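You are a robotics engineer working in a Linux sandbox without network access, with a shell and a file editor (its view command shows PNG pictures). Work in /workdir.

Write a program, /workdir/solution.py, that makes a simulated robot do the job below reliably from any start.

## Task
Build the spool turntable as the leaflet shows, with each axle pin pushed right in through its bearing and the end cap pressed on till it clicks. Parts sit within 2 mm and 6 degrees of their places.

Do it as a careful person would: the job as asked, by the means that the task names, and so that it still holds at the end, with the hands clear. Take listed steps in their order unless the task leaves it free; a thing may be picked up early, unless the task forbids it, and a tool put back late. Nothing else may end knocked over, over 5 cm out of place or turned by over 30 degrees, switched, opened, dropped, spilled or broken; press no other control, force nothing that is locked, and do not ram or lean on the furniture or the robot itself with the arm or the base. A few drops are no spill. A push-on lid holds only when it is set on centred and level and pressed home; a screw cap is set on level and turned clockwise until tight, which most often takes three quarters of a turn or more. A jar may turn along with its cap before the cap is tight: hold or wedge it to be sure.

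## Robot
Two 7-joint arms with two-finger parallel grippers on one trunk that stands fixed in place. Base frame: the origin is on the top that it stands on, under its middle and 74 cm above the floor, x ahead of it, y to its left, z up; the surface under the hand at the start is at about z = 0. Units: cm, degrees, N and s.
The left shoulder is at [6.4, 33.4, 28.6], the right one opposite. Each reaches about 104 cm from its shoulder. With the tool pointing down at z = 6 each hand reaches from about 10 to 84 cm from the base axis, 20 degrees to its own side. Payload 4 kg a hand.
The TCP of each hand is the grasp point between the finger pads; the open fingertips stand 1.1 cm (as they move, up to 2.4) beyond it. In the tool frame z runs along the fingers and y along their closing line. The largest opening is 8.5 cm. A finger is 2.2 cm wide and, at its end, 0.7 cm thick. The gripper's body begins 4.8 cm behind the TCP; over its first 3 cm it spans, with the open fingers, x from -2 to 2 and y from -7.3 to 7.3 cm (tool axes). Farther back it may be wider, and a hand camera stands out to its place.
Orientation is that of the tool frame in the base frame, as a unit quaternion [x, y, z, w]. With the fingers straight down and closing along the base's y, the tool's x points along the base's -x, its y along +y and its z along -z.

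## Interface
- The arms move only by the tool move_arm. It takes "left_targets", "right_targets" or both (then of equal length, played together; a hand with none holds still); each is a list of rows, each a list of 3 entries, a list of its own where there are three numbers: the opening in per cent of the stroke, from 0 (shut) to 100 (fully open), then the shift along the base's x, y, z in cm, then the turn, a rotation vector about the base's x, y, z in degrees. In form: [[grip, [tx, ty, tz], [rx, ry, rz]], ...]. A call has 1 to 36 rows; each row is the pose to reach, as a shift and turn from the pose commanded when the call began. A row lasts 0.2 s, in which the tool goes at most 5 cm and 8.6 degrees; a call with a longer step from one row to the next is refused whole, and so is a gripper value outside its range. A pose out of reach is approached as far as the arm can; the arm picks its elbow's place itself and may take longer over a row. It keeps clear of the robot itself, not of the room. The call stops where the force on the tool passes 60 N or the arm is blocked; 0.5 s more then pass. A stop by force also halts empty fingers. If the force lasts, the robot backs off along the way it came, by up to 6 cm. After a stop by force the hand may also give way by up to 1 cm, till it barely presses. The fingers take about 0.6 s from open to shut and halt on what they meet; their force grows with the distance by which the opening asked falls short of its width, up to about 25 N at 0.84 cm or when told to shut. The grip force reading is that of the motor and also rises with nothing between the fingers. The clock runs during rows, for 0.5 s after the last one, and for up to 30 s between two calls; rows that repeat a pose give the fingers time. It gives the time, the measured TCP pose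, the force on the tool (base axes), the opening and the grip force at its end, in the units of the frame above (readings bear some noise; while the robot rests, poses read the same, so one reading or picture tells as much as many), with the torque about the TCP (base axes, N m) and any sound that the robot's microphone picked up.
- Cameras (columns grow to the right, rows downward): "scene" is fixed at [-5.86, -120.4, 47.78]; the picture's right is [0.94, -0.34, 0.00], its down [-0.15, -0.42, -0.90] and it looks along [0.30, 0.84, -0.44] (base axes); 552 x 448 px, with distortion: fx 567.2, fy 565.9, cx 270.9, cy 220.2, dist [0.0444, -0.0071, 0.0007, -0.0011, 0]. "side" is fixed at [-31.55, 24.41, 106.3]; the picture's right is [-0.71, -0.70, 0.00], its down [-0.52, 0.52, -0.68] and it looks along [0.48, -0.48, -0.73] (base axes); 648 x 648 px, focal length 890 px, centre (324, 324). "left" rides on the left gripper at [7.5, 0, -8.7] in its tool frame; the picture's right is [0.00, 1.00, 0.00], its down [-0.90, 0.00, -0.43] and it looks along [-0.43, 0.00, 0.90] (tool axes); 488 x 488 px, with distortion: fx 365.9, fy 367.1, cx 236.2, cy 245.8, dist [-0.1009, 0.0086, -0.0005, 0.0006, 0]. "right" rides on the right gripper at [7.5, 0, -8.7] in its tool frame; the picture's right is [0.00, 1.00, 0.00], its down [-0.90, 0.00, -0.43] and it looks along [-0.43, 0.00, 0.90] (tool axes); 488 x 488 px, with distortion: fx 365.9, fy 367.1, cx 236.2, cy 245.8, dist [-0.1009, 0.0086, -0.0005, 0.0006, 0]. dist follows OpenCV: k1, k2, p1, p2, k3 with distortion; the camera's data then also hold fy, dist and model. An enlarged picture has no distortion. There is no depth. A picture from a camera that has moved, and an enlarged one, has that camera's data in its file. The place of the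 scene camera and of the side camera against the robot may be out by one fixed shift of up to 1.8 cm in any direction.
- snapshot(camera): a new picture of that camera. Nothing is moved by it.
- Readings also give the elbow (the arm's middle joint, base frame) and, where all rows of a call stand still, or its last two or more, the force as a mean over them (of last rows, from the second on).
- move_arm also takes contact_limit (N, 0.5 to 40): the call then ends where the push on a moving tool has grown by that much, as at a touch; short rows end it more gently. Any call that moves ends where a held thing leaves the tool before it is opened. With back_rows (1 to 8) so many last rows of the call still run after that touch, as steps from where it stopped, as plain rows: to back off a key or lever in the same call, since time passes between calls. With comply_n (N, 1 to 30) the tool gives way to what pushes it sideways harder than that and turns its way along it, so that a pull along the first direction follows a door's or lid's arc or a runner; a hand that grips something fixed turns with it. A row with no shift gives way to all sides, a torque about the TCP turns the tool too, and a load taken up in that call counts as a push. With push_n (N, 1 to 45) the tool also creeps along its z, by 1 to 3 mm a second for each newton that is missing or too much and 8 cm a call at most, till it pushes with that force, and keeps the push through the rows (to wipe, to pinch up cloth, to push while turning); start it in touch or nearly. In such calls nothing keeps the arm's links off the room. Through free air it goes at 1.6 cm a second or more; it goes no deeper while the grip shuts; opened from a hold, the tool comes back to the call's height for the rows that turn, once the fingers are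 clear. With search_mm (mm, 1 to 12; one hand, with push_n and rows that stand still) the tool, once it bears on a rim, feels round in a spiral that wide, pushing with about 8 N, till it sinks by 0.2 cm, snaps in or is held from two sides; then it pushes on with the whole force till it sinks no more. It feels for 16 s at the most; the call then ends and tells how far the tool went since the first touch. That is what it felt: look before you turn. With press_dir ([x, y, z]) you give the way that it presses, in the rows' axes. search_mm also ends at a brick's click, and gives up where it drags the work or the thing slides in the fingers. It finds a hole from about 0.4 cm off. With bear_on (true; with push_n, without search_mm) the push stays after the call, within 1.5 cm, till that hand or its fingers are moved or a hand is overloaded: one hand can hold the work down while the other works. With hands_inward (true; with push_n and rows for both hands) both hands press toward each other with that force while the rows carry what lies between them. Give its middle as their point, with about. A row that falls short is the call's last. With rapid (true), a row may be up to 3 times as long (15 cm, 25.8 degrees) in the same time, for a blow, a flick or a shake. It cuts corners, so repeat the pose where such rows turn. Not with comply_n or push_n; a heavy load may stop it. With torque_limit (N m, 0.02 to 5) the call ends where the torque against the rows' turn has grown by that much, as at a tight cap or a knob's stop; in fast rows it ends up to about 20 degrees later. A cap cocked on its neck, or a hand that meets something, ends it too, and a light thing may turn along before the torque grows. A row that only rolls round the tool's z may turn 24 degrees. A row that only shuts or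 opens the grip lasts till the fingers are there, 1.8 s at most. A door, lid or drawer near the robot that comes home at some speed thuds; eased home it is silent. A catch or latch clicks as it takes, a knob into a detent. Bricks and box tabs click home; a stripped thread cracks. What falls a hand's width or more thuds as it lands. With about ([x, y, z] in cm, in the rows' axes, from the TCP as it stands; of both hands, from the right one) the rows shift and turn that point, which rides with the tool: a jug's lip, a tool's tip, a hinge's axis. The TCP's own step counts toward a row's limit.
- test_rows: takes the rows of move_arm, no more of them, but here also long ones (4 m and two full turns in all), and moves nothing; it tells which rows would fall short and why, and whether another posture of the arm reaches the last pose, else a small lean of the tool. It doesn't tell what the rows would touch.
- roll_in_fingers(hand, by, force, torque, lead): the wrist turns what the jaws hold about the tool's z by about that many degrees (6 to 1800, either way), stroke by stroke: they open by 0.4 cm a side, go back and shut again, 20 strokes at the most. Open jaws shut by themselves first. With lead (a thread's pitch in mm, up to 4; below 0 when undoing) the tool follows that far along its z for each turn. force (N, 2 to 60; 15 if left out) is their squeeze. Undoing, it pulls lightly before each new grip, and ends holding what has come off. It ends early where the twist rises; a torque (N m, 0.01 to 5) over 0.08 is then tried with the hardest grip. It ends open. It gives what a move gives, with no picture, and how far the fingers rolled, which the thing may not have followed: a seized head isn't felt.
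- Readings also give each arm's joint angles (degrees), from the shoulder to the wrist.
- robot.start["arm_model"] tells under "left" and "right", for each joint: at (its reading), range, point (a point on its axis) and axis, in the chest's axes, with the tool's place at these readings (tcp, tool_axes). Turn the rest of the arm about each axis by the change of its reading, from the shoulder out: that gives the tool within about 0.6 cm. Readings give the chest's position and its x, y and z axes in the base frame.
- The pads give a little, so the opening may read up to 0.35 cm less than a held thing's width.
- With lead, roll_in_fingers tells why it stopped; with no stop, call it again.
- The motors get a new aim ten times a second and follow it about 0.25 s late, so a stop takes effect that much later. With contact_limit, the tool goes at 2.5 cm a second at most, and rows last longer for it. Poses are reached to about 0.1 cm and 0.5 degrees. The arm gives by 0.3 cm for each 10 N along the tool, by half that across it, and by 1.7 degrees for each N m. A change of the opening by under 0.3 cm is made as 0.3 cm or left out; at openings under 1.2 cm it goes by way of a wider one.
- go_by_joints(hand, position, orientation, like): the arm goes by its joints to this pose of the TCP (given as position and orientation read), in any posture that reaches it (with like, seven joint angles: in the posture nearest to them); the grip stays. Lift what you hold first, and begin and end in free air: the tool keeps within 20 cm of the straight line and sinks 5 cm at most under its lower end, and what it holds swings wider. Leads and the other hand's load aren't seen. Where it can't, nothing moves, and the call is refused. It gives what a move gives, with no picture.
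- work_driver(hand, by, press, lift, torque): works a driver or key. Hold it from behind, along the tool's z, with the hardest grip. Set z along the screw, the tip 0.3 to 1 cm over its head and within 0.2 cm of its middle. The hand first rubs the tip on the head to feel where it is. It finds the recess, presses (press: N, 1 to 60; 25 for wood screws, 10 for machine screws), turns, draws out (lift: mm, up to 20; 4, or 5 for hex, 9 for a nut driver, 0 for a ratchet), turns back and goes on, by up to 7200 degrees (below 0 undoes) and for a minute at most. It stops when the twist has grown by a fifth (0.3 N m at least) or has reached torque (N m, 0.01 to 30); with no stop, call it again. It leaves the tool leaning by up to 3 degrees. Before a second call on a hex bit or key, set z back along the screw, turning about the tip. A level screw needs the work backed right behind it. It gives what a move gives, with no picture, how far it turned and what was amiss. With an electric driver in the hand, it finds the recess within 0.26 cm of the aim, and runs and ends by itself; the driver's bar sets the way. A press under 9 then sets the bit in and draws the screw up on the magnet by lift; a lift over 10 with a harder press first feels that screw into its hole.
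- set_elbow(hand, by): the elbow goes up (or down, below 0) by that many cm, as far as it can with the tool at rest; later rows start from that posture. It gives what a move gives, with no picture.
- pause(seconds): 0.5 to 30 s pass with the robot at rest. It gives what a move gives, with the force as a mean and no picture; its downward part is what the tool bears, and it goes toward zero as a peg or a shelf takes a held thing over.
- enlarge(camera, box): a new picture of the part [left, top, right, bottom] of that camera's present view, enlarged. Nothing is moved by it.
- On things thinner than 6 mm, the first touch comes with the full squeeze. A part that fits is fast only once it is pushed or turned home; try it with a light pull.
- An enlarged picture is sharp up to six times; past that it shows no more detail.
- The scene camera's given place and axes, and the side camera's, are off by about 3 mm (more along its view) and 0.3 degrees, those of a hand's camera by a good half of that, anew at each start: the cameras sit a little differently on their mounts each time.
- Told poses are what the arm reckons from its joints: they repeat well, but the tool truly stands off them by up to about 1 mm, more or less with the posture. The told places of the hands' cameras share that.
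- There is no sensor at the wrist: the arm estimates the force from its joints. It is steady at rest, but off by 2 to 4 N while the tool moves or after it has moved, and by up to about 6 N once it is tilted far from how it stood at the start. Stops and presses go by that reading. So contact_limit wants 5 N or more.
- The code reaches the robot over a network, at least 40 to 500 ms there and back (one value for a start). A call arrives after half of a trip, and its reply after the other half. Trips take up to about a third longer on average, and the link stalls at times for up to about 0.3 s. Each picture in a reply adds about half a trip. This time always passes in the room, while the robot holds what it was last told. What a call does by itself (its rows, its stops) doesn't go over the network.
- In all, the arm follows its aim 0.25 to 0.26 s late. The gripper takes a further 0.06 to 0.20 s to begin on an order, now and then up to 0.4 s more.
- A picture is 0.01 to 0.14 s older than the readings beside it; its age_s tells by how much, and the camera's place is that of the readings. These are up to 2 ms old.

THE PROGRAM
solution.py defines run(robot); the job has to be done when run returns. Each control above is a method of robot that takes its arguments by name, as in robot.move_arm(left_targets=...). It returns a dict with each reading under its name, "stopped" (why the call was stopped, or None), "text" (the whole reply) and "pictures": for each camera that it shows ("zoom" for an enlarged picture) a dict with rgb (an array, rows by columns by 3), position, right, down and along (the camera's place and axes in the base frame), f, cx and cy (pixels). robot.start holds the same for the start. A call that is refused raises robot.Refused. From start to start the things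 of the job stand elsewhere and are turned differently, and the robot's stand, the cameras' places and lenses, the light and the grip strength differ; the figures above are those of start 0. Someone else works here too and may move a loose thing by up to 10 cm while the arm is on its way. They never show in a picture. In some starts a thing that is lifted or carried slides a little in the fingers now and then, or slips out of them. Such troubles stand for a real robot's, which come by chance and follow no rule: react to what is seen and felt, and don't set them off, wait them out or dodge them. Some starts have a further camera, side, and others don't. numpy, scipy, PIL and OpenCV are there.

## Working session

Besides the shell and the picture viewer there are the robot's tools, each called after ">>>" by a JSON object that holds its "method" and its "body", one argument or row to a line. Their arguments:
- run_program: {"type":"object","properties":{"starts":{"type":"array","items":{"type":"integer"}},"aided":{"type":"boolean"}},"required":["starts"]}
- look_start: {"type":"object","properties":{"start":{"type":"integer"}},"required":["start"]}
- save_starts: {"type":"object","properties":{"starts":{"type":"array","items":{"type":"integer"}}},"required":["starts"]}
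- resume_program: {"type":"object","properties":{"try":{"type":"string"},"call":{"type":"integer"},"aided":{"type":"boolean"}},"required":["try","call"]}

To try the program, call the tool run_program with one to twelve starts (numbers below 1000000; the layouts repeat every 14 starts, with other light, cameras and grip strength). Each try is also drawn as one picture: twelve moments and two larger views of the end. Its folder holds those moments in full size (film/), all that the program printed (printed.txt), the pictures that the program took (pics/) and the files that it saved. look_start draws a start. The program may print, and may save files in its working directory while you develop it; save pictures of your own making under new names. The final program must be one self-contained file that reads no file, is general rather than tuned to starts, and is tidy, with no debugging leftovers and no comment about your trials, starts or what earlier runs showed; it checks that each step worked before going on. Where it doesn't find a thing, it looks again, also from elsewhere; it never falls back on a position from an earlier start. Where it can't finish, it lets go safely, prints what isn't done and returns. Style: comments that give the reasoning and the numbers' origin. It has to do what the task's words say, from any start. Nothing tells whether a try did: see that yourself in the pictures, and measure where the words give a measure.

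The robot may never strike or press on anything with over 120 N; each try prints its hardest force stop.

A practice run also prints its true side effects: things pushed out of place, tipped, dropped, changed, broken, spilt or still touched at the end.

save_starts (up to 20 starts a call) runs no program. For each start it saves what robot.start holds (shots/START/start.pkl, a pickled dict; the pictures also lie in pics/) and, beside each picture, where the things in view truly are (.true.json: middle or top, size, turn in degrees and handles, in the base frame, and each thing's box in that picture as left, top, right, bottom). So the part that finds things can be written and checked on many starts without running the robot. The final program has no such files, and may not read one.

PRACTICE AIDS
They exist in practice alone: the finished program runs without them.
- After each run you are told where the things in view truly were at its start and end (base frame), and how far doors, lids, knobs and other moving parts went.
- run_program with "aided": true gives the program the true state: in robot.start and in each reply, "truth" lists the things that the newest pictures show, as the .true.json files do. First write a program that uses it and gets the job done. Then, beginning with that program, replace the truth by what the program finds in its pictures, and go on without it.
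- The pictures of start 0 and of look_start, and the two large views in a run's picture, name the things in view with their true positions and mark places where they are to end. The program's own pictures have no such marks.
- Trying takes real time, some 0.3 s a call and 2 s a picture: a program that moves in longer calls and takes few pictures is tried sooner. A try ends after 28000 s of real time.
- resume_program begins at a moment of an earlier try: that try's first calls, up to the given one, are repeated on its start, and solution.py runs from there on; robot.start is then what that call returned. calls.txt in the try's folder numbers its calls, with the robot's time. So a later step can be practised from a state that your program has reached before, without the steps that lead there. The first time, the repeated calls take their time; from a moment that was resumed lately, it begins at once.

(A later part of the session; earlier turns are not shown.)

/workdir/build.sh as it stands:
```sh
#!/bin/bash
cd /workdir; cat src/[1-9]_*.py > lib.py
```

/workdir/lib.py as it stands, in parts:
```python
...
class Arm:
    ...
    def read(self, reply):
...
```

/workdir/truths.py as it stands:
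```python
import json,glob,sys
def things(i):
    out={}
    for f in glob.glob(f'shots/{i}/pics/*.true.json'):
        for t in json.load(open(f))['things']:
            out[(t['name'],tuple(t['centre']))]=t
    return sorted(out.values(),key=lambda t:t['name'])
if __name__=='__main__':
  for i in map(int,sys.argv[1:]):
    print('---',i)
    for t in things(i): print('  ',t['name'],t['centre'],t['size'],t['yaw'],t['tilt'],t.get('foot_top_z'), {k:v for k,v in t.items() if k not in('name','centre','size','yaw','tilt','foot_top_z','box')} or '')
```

>>> {"method": "run_program", "body": {
  "starts": [64,1016],
  "aided": true
}}

```text
start 64: the program ran to its end; ended at 165 s after 48 calls; force stops 0; side effects: none; picture: runs/039_start64/film.png
truly, at the start (base frame, cm): turntable base middle [25.0, -21.3, 3.0], turned 7.0 degrees; ball bearing middle [28.9, 0.2, 1.5], turned 0.0 degrees; axle pin middle [20.7, -10.4, 0.7], turned -164.0 degrees; ball bearing middle [28.9, -3.8, 1.5], turned 0.0 degrees; axle pin middle [6.0, -11.1, 0.7], turned 165.0 degrees; ball bearing middle [28.9, -7.8, 1.5], turned 0.0 degrees; axle pin middle [17.1, -3.8, 0.7], turned 166.0 degrees; ball bearing middle [29.0, 3.6, 1.6], turned -90.0 degrees; platter middle [26.8, -42.8, 1.1], turned 174.0 degrees; end cap middle [16.3, -45.7, 0.8], turned 170.0 degrees; leaflet middle [49.4, -17.5, 13.3], turned -96.0 degrees
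truly, at the end (base frame, cm): turntable base middle [25.0, -21.3, 3.0], turned 7.0 degrees; ball bearing middle [28.9, 0.2, 1.5], turned 0.0 degrees; axle pin middle [20.7, -10.4, 0.7], turned -164.0 degrees; ball bearing middle [28.9, -3.8, 1.5], turned 0.0 degrees; axle pin middle [6.0, -11.1, 0.7], turned 165.0 degrees; ball bearing middle [28.9, -7.8, 1.5], turned 0.0 degrees; axle pin middle [17.1, -3.8, 0.7], turned 166.0 degrees; ball bearing middle [29.0, 3.6, 1.6], turned -90.0 degrees; platter middle [26.8, -42.8, 1.1], turned 174.0 degrees; end cap middle [16.3, -45.7, 0.8], turned 170.0 degrees; leaflet middle [48.9, 42.0, 13.3], turned -90.0 degrees; fan shroud middle [22.8, 42.0, 5.0], turned -90.0 degrees
[ 76  12  37  91 173 -79 -37] [   7   12   40   91   -8   79 -146] -> [  3  17  64  91 -15  82 -12] [-49  12  39  91  -8  80   9] [False, False]
[ 47  11   2  90   0  79 115] [ 32  26  85  92 154 -86  78] -> [  2  17  64  91 -16  82 -12] [-42  13  48  91 -10  80  12] [False, False]
[ 72  12  34  90 173 -80 -58] [  14   14   50   91  -11   80 -120] -> [  2  17  63  91 -15  82 -13] [-43  13  47  91 -10  80  11] [False, False]
dev guard
calls 48 t 164.5 pics 0 cpu 3

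start 1016: the program ran to its end; ended at 176 s after 50 calls; force stops 0; side effects: none; picture: runs/039_start1016/film.png
truly, at the start (base frame, cm): turntable base middle [25.0, -21.3, 3.0], turned 7.0 degrees; ball bearing middle [28.9, 0.2, 1.5], turned 0.0 degrees; axle pin middle [20.7, -10.4, 0.7], turned -164.0 degrees; ball bearing middle [28.9, -3.8, 1.5], turned 0.0 degrees; axle pin middle [6.0, -11.1, 0.7], turned 165.0 degrees; ball bearing middle [28.9, -7.8, 1.5], turned 0.0 degrees; axle pin middle [17.1, -3.8, 0.7], turned 166.0 degrees; ball bearing middle [29.0, 3.6, 1.6], turned -90.0 degrees; platter middle [26.8, -42.8, 1.1], turned 174.0 degrees; end cap middle [16.3, -45.7, 0.8], turned 170.0 degrees; leaflet middle [49.4, -17.5, 13.3], turned -96.0 degrees
truly, at the end (base frame, cm): turntable base middle [25.0, -21.3, 3.0], turned 7.0 degrees; ball bearing middle [28.9, 0.2, 1.5], turned 0.0 degrees; axle pin middle [20.7, -10.4, 0.7], turned -164.0 degrees; ball bearing middle [28.9, -3.8, 1.5], turned 0.0 degrees; axle pin middle [6.0, -11.1, 0.7], turned 165.0 degrees; ball bearing middle [28.9, -7.8, 1.5], turned 0.0 degrees; axle pin middle [17.1, -3.8, 0.7], turned 166.0 degrees; ball bearing middle [29.0, 3.6, 1.6], turned -90.0 degrees; platter middle [26.8, -42.8, 1.1], turned 174.0 degrees; end cap middle [16.3, -45.7, 0.8], turned 170.0 degrees; clamp nut middle [25.3, 40.6, 7.0], turned -90.0 degrees; scrap tray middle [23.0, 62.0, 1.3], turned -87.0 degrees; leaflet middle [48.9, 42.0, 13.3], turned -90.0 degrees; fan shroud middle [22.8, 42.0, 5.0], turned -90.0 degrees; new hot end middle [20.9, 42.0, 4.4], turned -90.0 degrees
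[  8  15 -41  89  10  80 130] [-144  -42  -78   88  -42  100 -118] -> [-28  11  21  90  -4  80 -25] [-44  13  46  91 -10  80  11] [False, False]
[ 11  14 -37  89   9  80 110] [ 41  24  81  91 156 -86  66] -> [-28  11  22  90  -4  80 -25] [-43  13  46  91  -9  79  11] [False, False]
[ 68  12  36  91 173 -79 -53] [  21   13   44   91   -9   80 -131] -> [  3  17  64  91 -15  82 -12] [-44  13  46  91  -9  80  11] [False, False]
dev guard
calls 50 t 176.1 pics 0 cpu 2
```

```bash
cd /workdir && ./build.sh && cp lib.py solution.py && wc -l solution.py && python3 -c "import ast;ast.parse(open('solution.py').read())" && awk 'length>120' solution.py | wc -l
```

```text
2162 solution.py
0
```

```bash
cd /workdir && export OMP_NUM_THREADS=1 OPENBLAS_NUM_THREADS=1 && time ./py t/fake.py 0 8 2>&1 | tail -30
```

```text
0 OK 32s t=493 hi=[7, 7, 7, 10] 13  
8 OK 21s t=330 hi=[7, 7, 7, 9] 9  
real	0m33.280s
user	0m53.696s
sys	0m0.210s
```

```bash
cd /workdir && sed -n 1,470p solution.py
```

```text
"""Builds the spool turntable in the leaflet's order: three bearings into the forks of the base, an axle
pin through each, the fourth bearing onto the post, the platter, and the end cap.

The hand cameras first map the table. A part is then measured by laying its outline onto the edges in
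an enlarged picture: before it is taken, in the fingers, and again in its place. Base and part are
measured by the same camera, so that the errors of the arm cancel. Each step is chosen from what is
known at that moment, so a part that was moved or has slipped out is simply sought and taken again.
"""
import copy
from contextlib import suppress
from functools import lru_cache
from itertools import chain, islice, permutations, product

import cv2
import numpy as np
from scipy import ndimage
from scipy.sparse.csgraph import dijkstra
from scipy.spatial import ConvexHull
from scipy.spatial.transform import Rotation

# ----------------------------------------------------------------------------------------------
# Geometry. Lengths are in cm, angles in degrees, poses are 4 x 4 matrices in the base frame.
# ----------------------------------------------------------------------------------------------

X, Y, Z = np.eye(3)
norm = np.linalg.norm


def unit(v):
    return v / max(norm(v), 1e-9)


def heading(angle):
    """The level direction at that angle from x."""
    return np.array([np.cos(np.radians(angle)), np.sin(np.radians(angle)), 0.0])


def azimuth(v):
    return np.degrees(np.arctan2(v[..., 1], v[..., 0]))


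def angle_between(a, b):
    return np.degrees(np.arccos(np.clip(unit(a) @ unit(b), -1, 1)))


def turn(axis, angle):
    """Rotation matrix about a unit axis (Rodrigues' formula)."""
    x, y, z = axis
    k = np.array([[0, -z, y], [z, 0, -x], [-y, x, 0]])
    return np.eye(3) + np.sin(np.radians(angle)) * k + (1 - np.cos(np.radians(angle))) * k @ k


def axes_along(way):
    """Three axes, as columns, of which the first points that way."""
    side = unit(np.cross(way, [1, 2, 3]))
    return np.array([unit(way), side, np.cross(unit(way), side)]).T


def rotation_vector(rotation):
    return Rotation.from_matrix(rotation).as_rotvec(degrees=True)


def pose(position=(0, 0, 0), rotation=None):
    result = np.eye(4)
    result[:3, 3] = position
    if rotation is not None:
        result[:3, :3] = rotation
    return result


def place_of(frame):
    return frame[:3, 3]


def inverse(frame):
    return pose(-frame[:3, :3].T @ frame[:3, 3], frame[:3, :3].T)


def shifted(frame, shift):
    return pose(place_of(frame) + shift, frame[:3, :3])


def apply(frame, points):
    return np.asarray(points) @ frame[:3, :3].T + frame[:3, 3]


def level_distance(a, b):
    return np.hypot(a[0] - b[0], a[1] - b[1])


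def level_shift(start, end):
    return (place_of(end) - place_of(start)) * [1, 1, 0]


def tool_rotation(yaw, pitch=0.0, roll=0.0):
    """Fingers down, the camera looking toward `yaw`. A pitch above 0 points the fingers that way too."""
    return turn(Z, yaw) @ turn(X, roll) @ turn(Y, -pitch) @ np.diag([-1.0, 1.0, -1.0])


def tool_angles(frame):
    """The (yaw, pitch, roll) of tool_rotation that give this pose."""
    yaw, roll, tip = Rotation.from_matrix(frame[:3, :3] @ np.diag([-1.0, 1.0, -1.0])).as_euler('ZXY', degrees=True)
    return np.array([yaw, -tip, roll])


def straight(start, end, step, turn_step=6.0):
    """Poses from just after start to end, no more than step and turn_step apart."""
    vector = rotation_vector(end[:3, :3] @ start[:3, :3].T)
    shift = place_of(end) - place_of(start)
    count = int(max(norm(shift) / step, norm(vector) / turn_step)) + 1
    return [pose(place_of(start) + shift * k, turn(unit(vector), norm(vector) * k) @ start[:3, :3])
            for k in np.arange(1, count + 1) / count]


# ----------------------------------------------------------------------------------------------
# Shapes of the hand and the parts, as unions of convex solids. The sizes are measured in
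# enlarged hand-camera pictures; the bearing is a standard 608 (22 x 7 mm, 8 mm bore).
# ----------------------------------------------------------------------------------------------

class Solid:
    """A convex body or a flat patch. `colour` tells its outline from other edges: the colour lies
    inside the outline, or outside it for a hole. With traced=False it only hides other things."""

    def __init__(self, corners, colour=None, hole=False, traced=True):
        self.corners = np.asarray(corners, float)
        self.colour, self.hole, self.traced = colour, hole, traced
        flat = np.linalg.svd(self.corners - self.corners.mean(0), compute_uv=False)[2] < 1e-6
        self.faces = None if flat else np.unique(ConvexHull(self.corners).equations.round(5), axis=0)
        self.middle = self.corners.mean(0)
        self.radius = norm(self.corners - self.middle, axis=1).max()

    def distance(self, points):
        """How far each point lies outside the body, or a little less near its edges."""
        return (points @ self.faces[:, :3].T + self.faces[:, 3]).max(1)

    def hides(self, points, eye):
        """For each point, whether the line of sight to it runs through the body."""
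        if self.faces is None:
            return np.zeros(len(points), bool)
        normals, offsets = self.faces[:, :3], self.faces[:, 3] + 0.02      # grazing doesn't count
        slope = (points - eye) @ normals.T
        crossing = -(normals @ eye + offsets) / np.where(abs(slope) < 1e-9, 1e-9, slope)
        enters = np.where(slope < 0, crossing, 0).max(1)
        leaves = np.where(slope >= 0, crossing, 1).min(1)
        return enters < np.minimum(leaves, 1)


def rings(*profile, sides=40):
    """Corners of a body of revolution about z, from (radius, height) pairs."""
    angles = np.arange(sides) * 2 * np.pi / sides
    return np.vstack([np.c_[r * np.cos(angles), r * np.sin(angles), np.full(sides, z)] for r, z in profile])


def box(xs, ys, zs):
    return np.array([[x, y, z] for x in xs for y in ys for z in zs], float)


# Base: the origin lies on the table under the post, and x points to the first fork.
BASE_RADIUS, BASE_TOP, SHOULDER_TOP, POST_TOP = 6.1, 0.37, 2.85, 6.0
FORK_RADIUS, FORK_OUTSIDE, AXLE_HEIGHT = 5.0, 5.96, 1.6


def fork_wall(fork, inner, outer):
    """A wall between two distances from the post, with a round top and 0.9 mm chamfers."""
    corners = []
    for x, r in ((inner, 0.715), (inner + 0.09, 0.805), (outer - 0.09, 0.805), (outer, 0.715)):
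        corners += [(x, r * np.cos(a), AXLE_HEIGHT + r * np.sin(a)) for a in np.linspace(0, np.pi, 13)]
        corners += [(x, -r, BASE_TOP), (x, r, BASE_TOP)]
    return Solid(np.array(corners) @ turn(Z, 120 * fork).T)


def fork_hole(fork, radius):
    circle = rings((0.5, 0), sides=24)[:, [2, 0, 1]] + [radius, 0, AXLE_HEIGHT]
    return Solid(circle @ turn(Z, 120 * fork).T)


# Each fork is two walls with a slot for the bearing between them. The post is thicker below its shoulder.
BASE_DISC = Solid(rings((BASE_RADIUS, 0.12), (BASE_RADIUS, BASE_TOP), sides=64), 'orange')
FORKS = [fork_wall(k, *wall) for k in range(3) for wall in ((4.05, 4.605), (5.415, FORK_OUTSIDE))]
FORKS += [fork_hole(k, radius) for k in range(3) for radius in (4.05, FORK_OUTSIDE)]
POST = [Solid(rings((0.59, BASE_TOP), (0.59, SHOULDER_TOP), sides=20), traced=False),
        Solid(rings((0.395, SHOULDER_TOP), (0.395, POST_TOP - 0.1), (0.3, POST_TOP), sides=24))]

# The other parts have their axis along z. The bearing is known by its red seals, as its bare steel
# only mirrors what is around. The pin's origin is under its head, and z points to its tip, which
# is glossy and takes on the colour of a fork in front of it.
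SEAL_RADII = 0.584, 0.95
PIN_HEAD, PIN_SHANK = 1.57, 1.93
PLATTER_RADIUS, HUB_RADIUS, HUB_TOP = 6.8, 2.6, 2.2
CAP_HEIGHT = 1.5
SHAPES = {
    'base': [BASE_DISC] + FORKS + POST,
    'bearing': [Solid(rings((1.05, -0.345), (1.1, -0.295), (1.1, 0.295), (1.05, 0.345)))]
    + [Solid(rings((radius, side * 0.34)), 'red', hole=radius == SEAL_RADII[0])
       for radius in SEAL_RADII for side in (-1, 1)],
    'pin': [Solid(rings((0.71, -PIN_HEAD), (0.81, 0.09 - PIN_HEAD), (0.81, 0), sides=6), 'green'),
            Solid(rings((0.385, 0), (0.385, PIN_SHANK - 0.125), sides=24), 'green'),
            Solid(rings((0.385, PIN_SHANK - 0.125), (0.263, PIN_SHANK), sides=24))],
    'platter': [Solid(rings((PLATTER_RADIUS, 0), (PLATTER_RADIUS, 0.4), sides=64)),
                Solid(rings((HUB_RADIUS, 0.4), (HUB_RADIUS, HUB_TOP)), traced=False),
                Solid(rings((HUB_RADIUS - 0.015, HUB_TOP))), Solid(rings((0.55, HUB_TOP), sides=24))],
    # The bore is about all that tells the cap's ends apart, so it counts twice.
    'cap': [Solid(rings((1.06, -0.75), (1.1, -0.71), (1.1, 0.6), (0.95, 0.75)), 'red')]
    + [Solid(rings((0.48, -0.75), sides=24), hole=True)] * 2,
}

# The hand, in its tool frame, from the robot's data sheet and from pictures of it.
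CAMERA_PLACE = np.array([7.5, 0.0, -8.7])
CAMERA_AXES = np.array([Y, unit(np.array([-0.903, 0, -0.43])), unit(np.array([-0.43, 0, 0.903]))])
OPEN = 8.5


def fingertip(width):
    """How far the fingertips stand beyond the TCP: 1.1 cm open and 2.4 shut, on links 5.7 cm long."""
    return 2.42 - 5.7 + np.sqrt(5.7 ** 2 - (width / 2 - 0.6) ** 2)


def hand_corners(width, margin=0.0):
    """The convex pieces of a hand in its tool frame: a pad, its backing and its links on each side,
    then palm, wrist, cable box, camera and camera housing."""
    tip, pad, m = fingertip(width), width / 2, margin
    links = [(pad + 0.15 - m, tip - 3.75 + m), (pad + 1.3, tip - 3.6 + m), (pad + 3.1 + m, tip - 4.3 + m),
             (6.5 + 0.06 * width + m, -7.0), (6.7, -9.0), (0.6 - m, -8.0)]
    finger = [box((-1.1 - m, 1.1 + m), (pad - m, pad + 0.7 + m), (tip - 3.75, tip + m)),
              box((-0.8 - m, 0.8 + m), (pad + 0.7, pad + 1.3 + m), (tip - 3.75, tip - 0.7 + m)),
              np.array([(side * (m + (1.5 if z > -5 else 2.0)), y, z) for y, z in links for side in (-1, 1)])]
    return finger + [piece * [1, -1, 1] for piece in finger] + [
        box((-2 - m, 2 + m), (-2.4, 2.4), (-10, -4.7 + m)), rings((3.8, -10), (4.6, -33), sides=12),
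        box((-5.4, -3), (-1.7, 1.7), (-11.8, -8.1)), box((6.4, 9.7), (-1.5, 1.5), (-11.4, -8.0)),
        box((3, 7.6), (-4.5, 4.5), (-16, -14))]


def hand_solids(width, margin):
    """The pieces that the hand's own camera can see."""
    return [Solid(corners, traced=False) for corners in hand_corners(width, margin)[:7]]


def surface_points(corners, spacing):
    """Points spread over the surface of a convex body."""
    points = []
    for triangle in corners[ConvexHull(corners).simplices]:
        count = int(norm(triangle - np.roll(triangle, 1, 0), axis=1).max() / spacing) + 1
        a, b = np.triu_indices(count + 1)
        points.append(np.c_[a, b - a, count - b] @ triangle / count)
    points = np.vstack(points)
    return np.vstack([corners, points[np.unique(np.rint(points / spacing), axis=0, return_index=True)[1]]])


@lru_cache(maxsize=None)
def hand_points(width):
    """Close together on the fingers, which work among the parts, and wider apart behind them."""
    spacings = [0.6, 0.8, 1.1] * 2 + [1.0, 2.5, 1.2, 1.2, 1.5]
    return np.vstack([surface_points(*piece) for piece in zip(hand_corners(width), spacings)])


PART_POINTS = {kind: np.vstack([surface_points(solid.corners, 0.8) for solid in shape if solid.faces is not None])
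               for kind, shape in SHAPES.items()}
RADII = {kind: norm(points[:, :2], axis=1).max() for kind, points in PART_POINTS.items()}

# The bearing rack is screwed to the table: a plate, three slots for standing bearings and a peg for a flat one.
RACK_SLOTS = -4.75, -0.75, 3.25
RACK = [Solid(box((-9.3, 9.3), (-1.5, 1.5), (0, 0.4)))]
RACK += [Solid(box((x - 0.7, x + 0.7), (-0.9, 0.9), (0.4, 1.1))) for x in RACK_SLOTS]
RACK_BEARINGS = [pose([x, 0, 1.5], np.array([Y, Z, X]).T) for x in RACK_SLOTS] + [pose([6.65, 0, 1.6])]

# The table stands against a wall, which is 60 cm or more ahead of the robot.
WALL = 58.0

# The robot's own trunk: a foot, a plate over it and a pole that leans back. Each arm stands on a column.
TRUNK = [Solid(rings((4.9, 0), (4.9, 5), (3.8, 9), sides=16)), Solid(box((-11, 6.8), (-2.9, 2.9), (9, 11.5))),
         Solid(np.vstack([box((-2.3, 2.3), (-2.3, 2.3), [11]), box((-16, -2), (-5, 5), [75])]))]
COLUMN = Solid(np.vstack([rings((5.0, 0), (5.0, 75), sides=16), box([-5.8], (-2, 2), (0, 12))]))
# The robot keeps its hands over a cm away from a column, and swings its elbow about if asked to go nearer.
COLUMN_GUARD = Solid(rings((5.8, 0), (5.8, 75), sides=16))


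# ----------------------------------------------------------------------------------------------
# Pictures, and poses found by laying a shape's outlines onto the edges in a picture.
# ----------------------------------------------------------------------------------------------

class Picture:
    """An enlarged (so distortion-free) picture of a hand camera, with the pose and opening of the hand."""

    def __init__(self, data, tool, width, mount):
        self.rgb = cv2.GaussianBlur(data['rgb'].astype(np.float32), (0, 0), 0.8)
        self.axes = np.array([data['right'], data['down'], data['along']], float)
        self.eye = apply(tool, mount)
        self.focal, self.centre = data['f'], np.array([data['cx'], data['cy']])
        self.tool, self.width = tool, width
        self.hand = [(solid, tool) for solid in hand_solids(width, 0.06)]

    def project(self, points):
        local = (points - self.eye) @ self.axes.T
        return self.centre + self.focal * local[..., :2] / np.maximum(local[..., 2:], 0.5)

    def on_level(self, pixels, height):
        """Where the lines of sight through these pixels meet a level plane."""
        rays = ((pixels - self.centre) / self.focal) @ self.axes[:2] + self.axes[2]
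        return self.eye + rays * ((height - self.eye[2]) / np.minimum(rays[..., 2:], -0.05))

    def scale(self, point):
        """Pixels for each cm at that point."""
        return self.focal / max((point - self.eye) @ self.axes[2], 1.0)

    def shows(self, pixels, border=3):
        return ((pixels > border) & (pixels < np.array(self.rgb.shape[1::-1]) - 1 - border)).all(-1)

    def colour(self, name):
        """0 to 1 for each pixel. Channel differences are taken against the brightness, so that they
        hold in shade and under a colour cast; each ramp lies midway between the part and its rivals."""
        if name == 'lighter':
            return 2 * np.log(self.rgb.mean(2) + 5)
        red, green, blue = self.rgb.transpose(2, 0, 1) / (self.rgb.max(2) + 10)
        score = {'green': green - np.maximum(red, blue) - 0.12,
                 'red': red - green - 1.5 * np.maximum(green - blue, 0) - 0.15,
                 'orange': np.minimum(red - blue - 0.3, 2 * (green - blue) - 0.15)}[name]
        return np.clip(score / 0.2, 0, 1)

    def blueness(self):
        smooth = cv2.GaussianBlur(self.rgb, (0, 0), 1.0) + 8
        return np.log(smooth[..., 2] / smooth[..., 0])

    def glints(self):
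        """Spots a fifth lighter than the 3 cm around them, in any channel: that is how bare steel shows."""
        size = 2 * int(1.6 * self.focal / self.eye[2]) + 1
        around = cv2.medianBlur(np.clip(self.rgb, 0, 255).astype(np.uint8), size)
        lighter = ((self.rgb + 10) / (around + 10.0)).max(2) > 1.2
        spots = lighter & (self.colour('orange') < 0.5) & (self.colour('green') < 0.5)
        return cv2.morphologyEx(spots.astype(np.uint8), cv2.MORPH_CLOSE, np.ones((7, 7), np.uint8))

    def covered_by(self, bodies):
        """The pixels that these (solid, pose) pairs fill, with a border of a few pixels."""
        mask = np.zeros(self.rgb.shape[:2], np.uint8)
        for solid, frame in bodies:
            corners = apply(frame, solid.corners)
            if ((corners - self.eye) @ self.axes[2]).max() > 1:
                cv2.fillConvexPoly(mask, cv2.convexHull(self.project(corners).astype(np.int32)), 1)
        return cv2.dilate(mask, np.ones((11, 11), np.uint8)) > 0


def sample(image, pixels):
    pixels = pixels.astype(np.float32)
    return cv2.remap(image, pixels[..., 0], pixels[..., 1], cv2.INTER_LINEAR, borderMode=cv2.BORDER_REPLICATE)


SPACING = 5.0        # pixels from one point of an outline to the next


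def outline(picture, solid, frame):
    """Points along the solid's outline as the camera sees it, and their outward normals in the picture."""
    corners = apply(frame, solid.corners)
    pixels = picture.project(corners)
    order = cv2.convexHull(pixels.astype(np.float32), returnPoints=False)[:, 0]
    following = np.roll(order, -1)
    sides = pixels[following] - pixels[order]
    lengths = np.maximum(norm(sides, axis=1), 1e-6)
    ends = np.cumsum(lengths)
    along = np.arange(SPACING / 2, ends[-1], max(SPACING, ends[-1] / 400))
    side = np.searchsorted(ends, along)
    share = 1 - (ends[side] - along) / lengths[side]
    points = corners[order[side]] + share[:, None] * (corners[following[side]] - corners[order[side]])
    return points, sides[side][:, ::-1] * [1, -1] / lengths[side, None]


def visible_outlines(picture, shape, frame, others):
    """(solid, points, normals) for what can be seen of the shape. `others` are (solid, pose) in the way."""
    # Seen within 15 degrees of edge on, a plain hole in an end face is a mere line, which any glare would match.
    edge_on = abs(frame[:3, 2] @ unit(place_of(frame) - picture.eye)) < 0.25
    for solid in shape:
        if solid.traced and not (edge_on and solid.hole and not solid.colour):
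            points, normals = outline(picture, solid, frame)
            seen = picture.shows(picture.project(points), 6)
            # A coloured body has no outline against the rest of the same part either, so look on behind it.
            ends = 2 * points - picture.eye if solid.colour and solid.faces is not None else points
            screens = [(other, frame, ends) for other in shape if other is not solid]
            for other, where, till in screens + [(*body, points) for body in others]:
                back = inverse(where)
                seen[seen] = ~other.hides(apply(back, till[seen]), apply(back, picture.eye))
            if seen.any():
                yield solid, points[seen], normals[seen]


def nearest_edges(picture, pixels, normals, reach, solid, colour):
    """Along each normal, how many pixels away the likeliest edge lies, and how clear it is (0 to 1)."""
    steps = np.arange(-reach - 4, reach + 5)
    lines = pixels[:, None] + steps[:, None] * normals[:, None]
    profile = sample(picture.rgb, lines)
    contrast = norm(profile[:, 2:] - profile[:, :-2], axis=2)[:, 2:-2]
    before, here, after = contrast[:, :-2], contrast[:, 1:-1], contrast[:, 2:]
    # A step of 8 grey levels is about the grain of the camera, and counts half.
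    clear = np.where((here >= before) & (here > after), here ** 2 / (here ** 2 + 8.0 ** 2), 0)
    if solid.colour:
        inside = sample(1 - colour if solid.hole else colour, lines)
        # Glare can bleach the top of a body, so there a strong edge counts a little even without the colour.
        clear = clear * np.clip(1.5 * (inside[:, :-8] - inside[:, 8:]), 0 if solid.faces is None else 0.33, 1)
    steps = steps[4:-4]
    best = (np.arange(len(pixels)), (clear * np.exp(-(steps / reach) ** 2)).argmax(1))
    # A parabola through the three contrasts places the edge between pixels.
    fraction = 0.5 * (after - before)[best] / np.maximum((2 * here - before - after)[best], 1e-6)
    return steps[best[1]] + np.clip(fraction, -0.5, 0.5), clear[best]


class Fit:
    """A pose, the share of the visible outline that lies on edges, and that outline's length in cm."""

    def __init__(self, frame, support=0.0, length=0.0):
        self.pose, self.support, self.length = frame, support, length
        self.score = (support - 0.4) * length if length else -np.inf       # up to 0.4 can match by chance


def fit(picture, shape, guess, spread, reach, others=(), axes=np.eye(3)):
    """Refine a pose. `spread` is how far the guess may be off: along the three `axes` in cm, then
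    about them in degrees. Edges are sought up to `reach` cm from the outline, then ever nearer."""
    trust = np.array(spread, float) ** -2
    scale = picture.scale(place_of(guess))
    colours = {solid.colour: picture.colour(solid.colour) for solid in shape if solid.colour}
    size = max(norm(solid.middle) + solid.radius for solid in shape) + reach
    sight = unit(place_of(guess) - picture.eye)
    others = [(solid, where) for solid, where in picture.hand + list(others)
              if norm(np.cross(apply(where, solid.middle) - picture.eye, sight)) < solid.radius + size]
    change, frame, result = np.zeros(6), guess, Fit(guess)
    for share in (1, 1, 0.6, 0.35, 0.2, 0.1, 0):
        search = int(max(4, reach * scale * share))
        rows, misses, clarity = [], [], []
        for solid, points, normals in visible_outlines(picture, shape, frame, others):
            pixels = picture.project(points)
            miss, clear = nearest_edges(picture, pixels, normals, search, solid, colours.get(solid.colour))
            # How each point moves along its normal for a shift and a turn of the body.
            gradient = np.array([((picture.project(points + 0.01 * axis) - pixels) * normals).sum(1) / 0.01
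                                 for axis in np.eye(3)]).T
            rows.append(np.c_[gradient @ axes, np.radians(np.cross(points - place_of(frame), gradient)) @ axes])
            misses.append(miss)
            clarity.append(clear)
        if not rows:
            return Fit(guess)
        rows, misses, clarity = np.vstack(rows), np.concatenate(misses), np.concatenate(clarity)
        step = np.zeros(6)
        for tolerance in np.geomspace(search, max(search / 5, 0.8), 5):
            weights = clarity / (1 + ((misses - rows @ step) / tolerance) ** 2) ** 2
            # Neighbouring points share their errors, so each counts as if it were good to 2 px.
            weighted = rows.T * weights / 2.0 ** 2
            step = np.linalg.solve(weighted @ rows + np.diag(trust), weighted @ misses - trust * change)
        change = change + step
        vector = axes @ change[3:]
        frame = pose(place_of(guess) + axes @ change[:3], turn(unit(vector), norm(vector)) @ guess[:3, :3])
        # The shapes are good to about 0.25 mm.
        matched = (abs(misses - rows @ step) < max(1.5, 0.025 * scale)) & (clarity > 0.25)
        result = Fit(frame, matched.mean(), len(rows) * SPACING / scale)
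    return result


# The light grey side faces of the fully open fingers, in the tool frame.
FINGER_FACES = [Solid(box([1.04], [side * 4.45, side * 4.965], [-2.61, 0.87]), 'lighter') for side in (-1, 1)]


def measure_mount(picture):
    """Where the camera sits on the hand, from where it sees the open fingers; None if they are unclear.
    Its told place may be 2 mm off, which is more than a pin has room for in its hole."""
    bare = copy.copy(picture)
    bare.hand = []
    found = fit(bare, FINGER_FACES, picture.tool, [0.4] * 3 + [0.15] * 3, 0.6, (), picture.tool[:3, :3])
    error = place_of(found.pose) - place_of(picture.tool)
    return apply(inverse(picture.tool), picture.eye - error) if found.support > 0.7 else None


# ----------------------------------------------------------------------------------------------
# The table from above: where the parts roughly lie, and what else stands in the way.
# ----------------------------------------------------------------------------------------------

# The map covers all that the hands can reach in front of the robot and beside its right arm.
```

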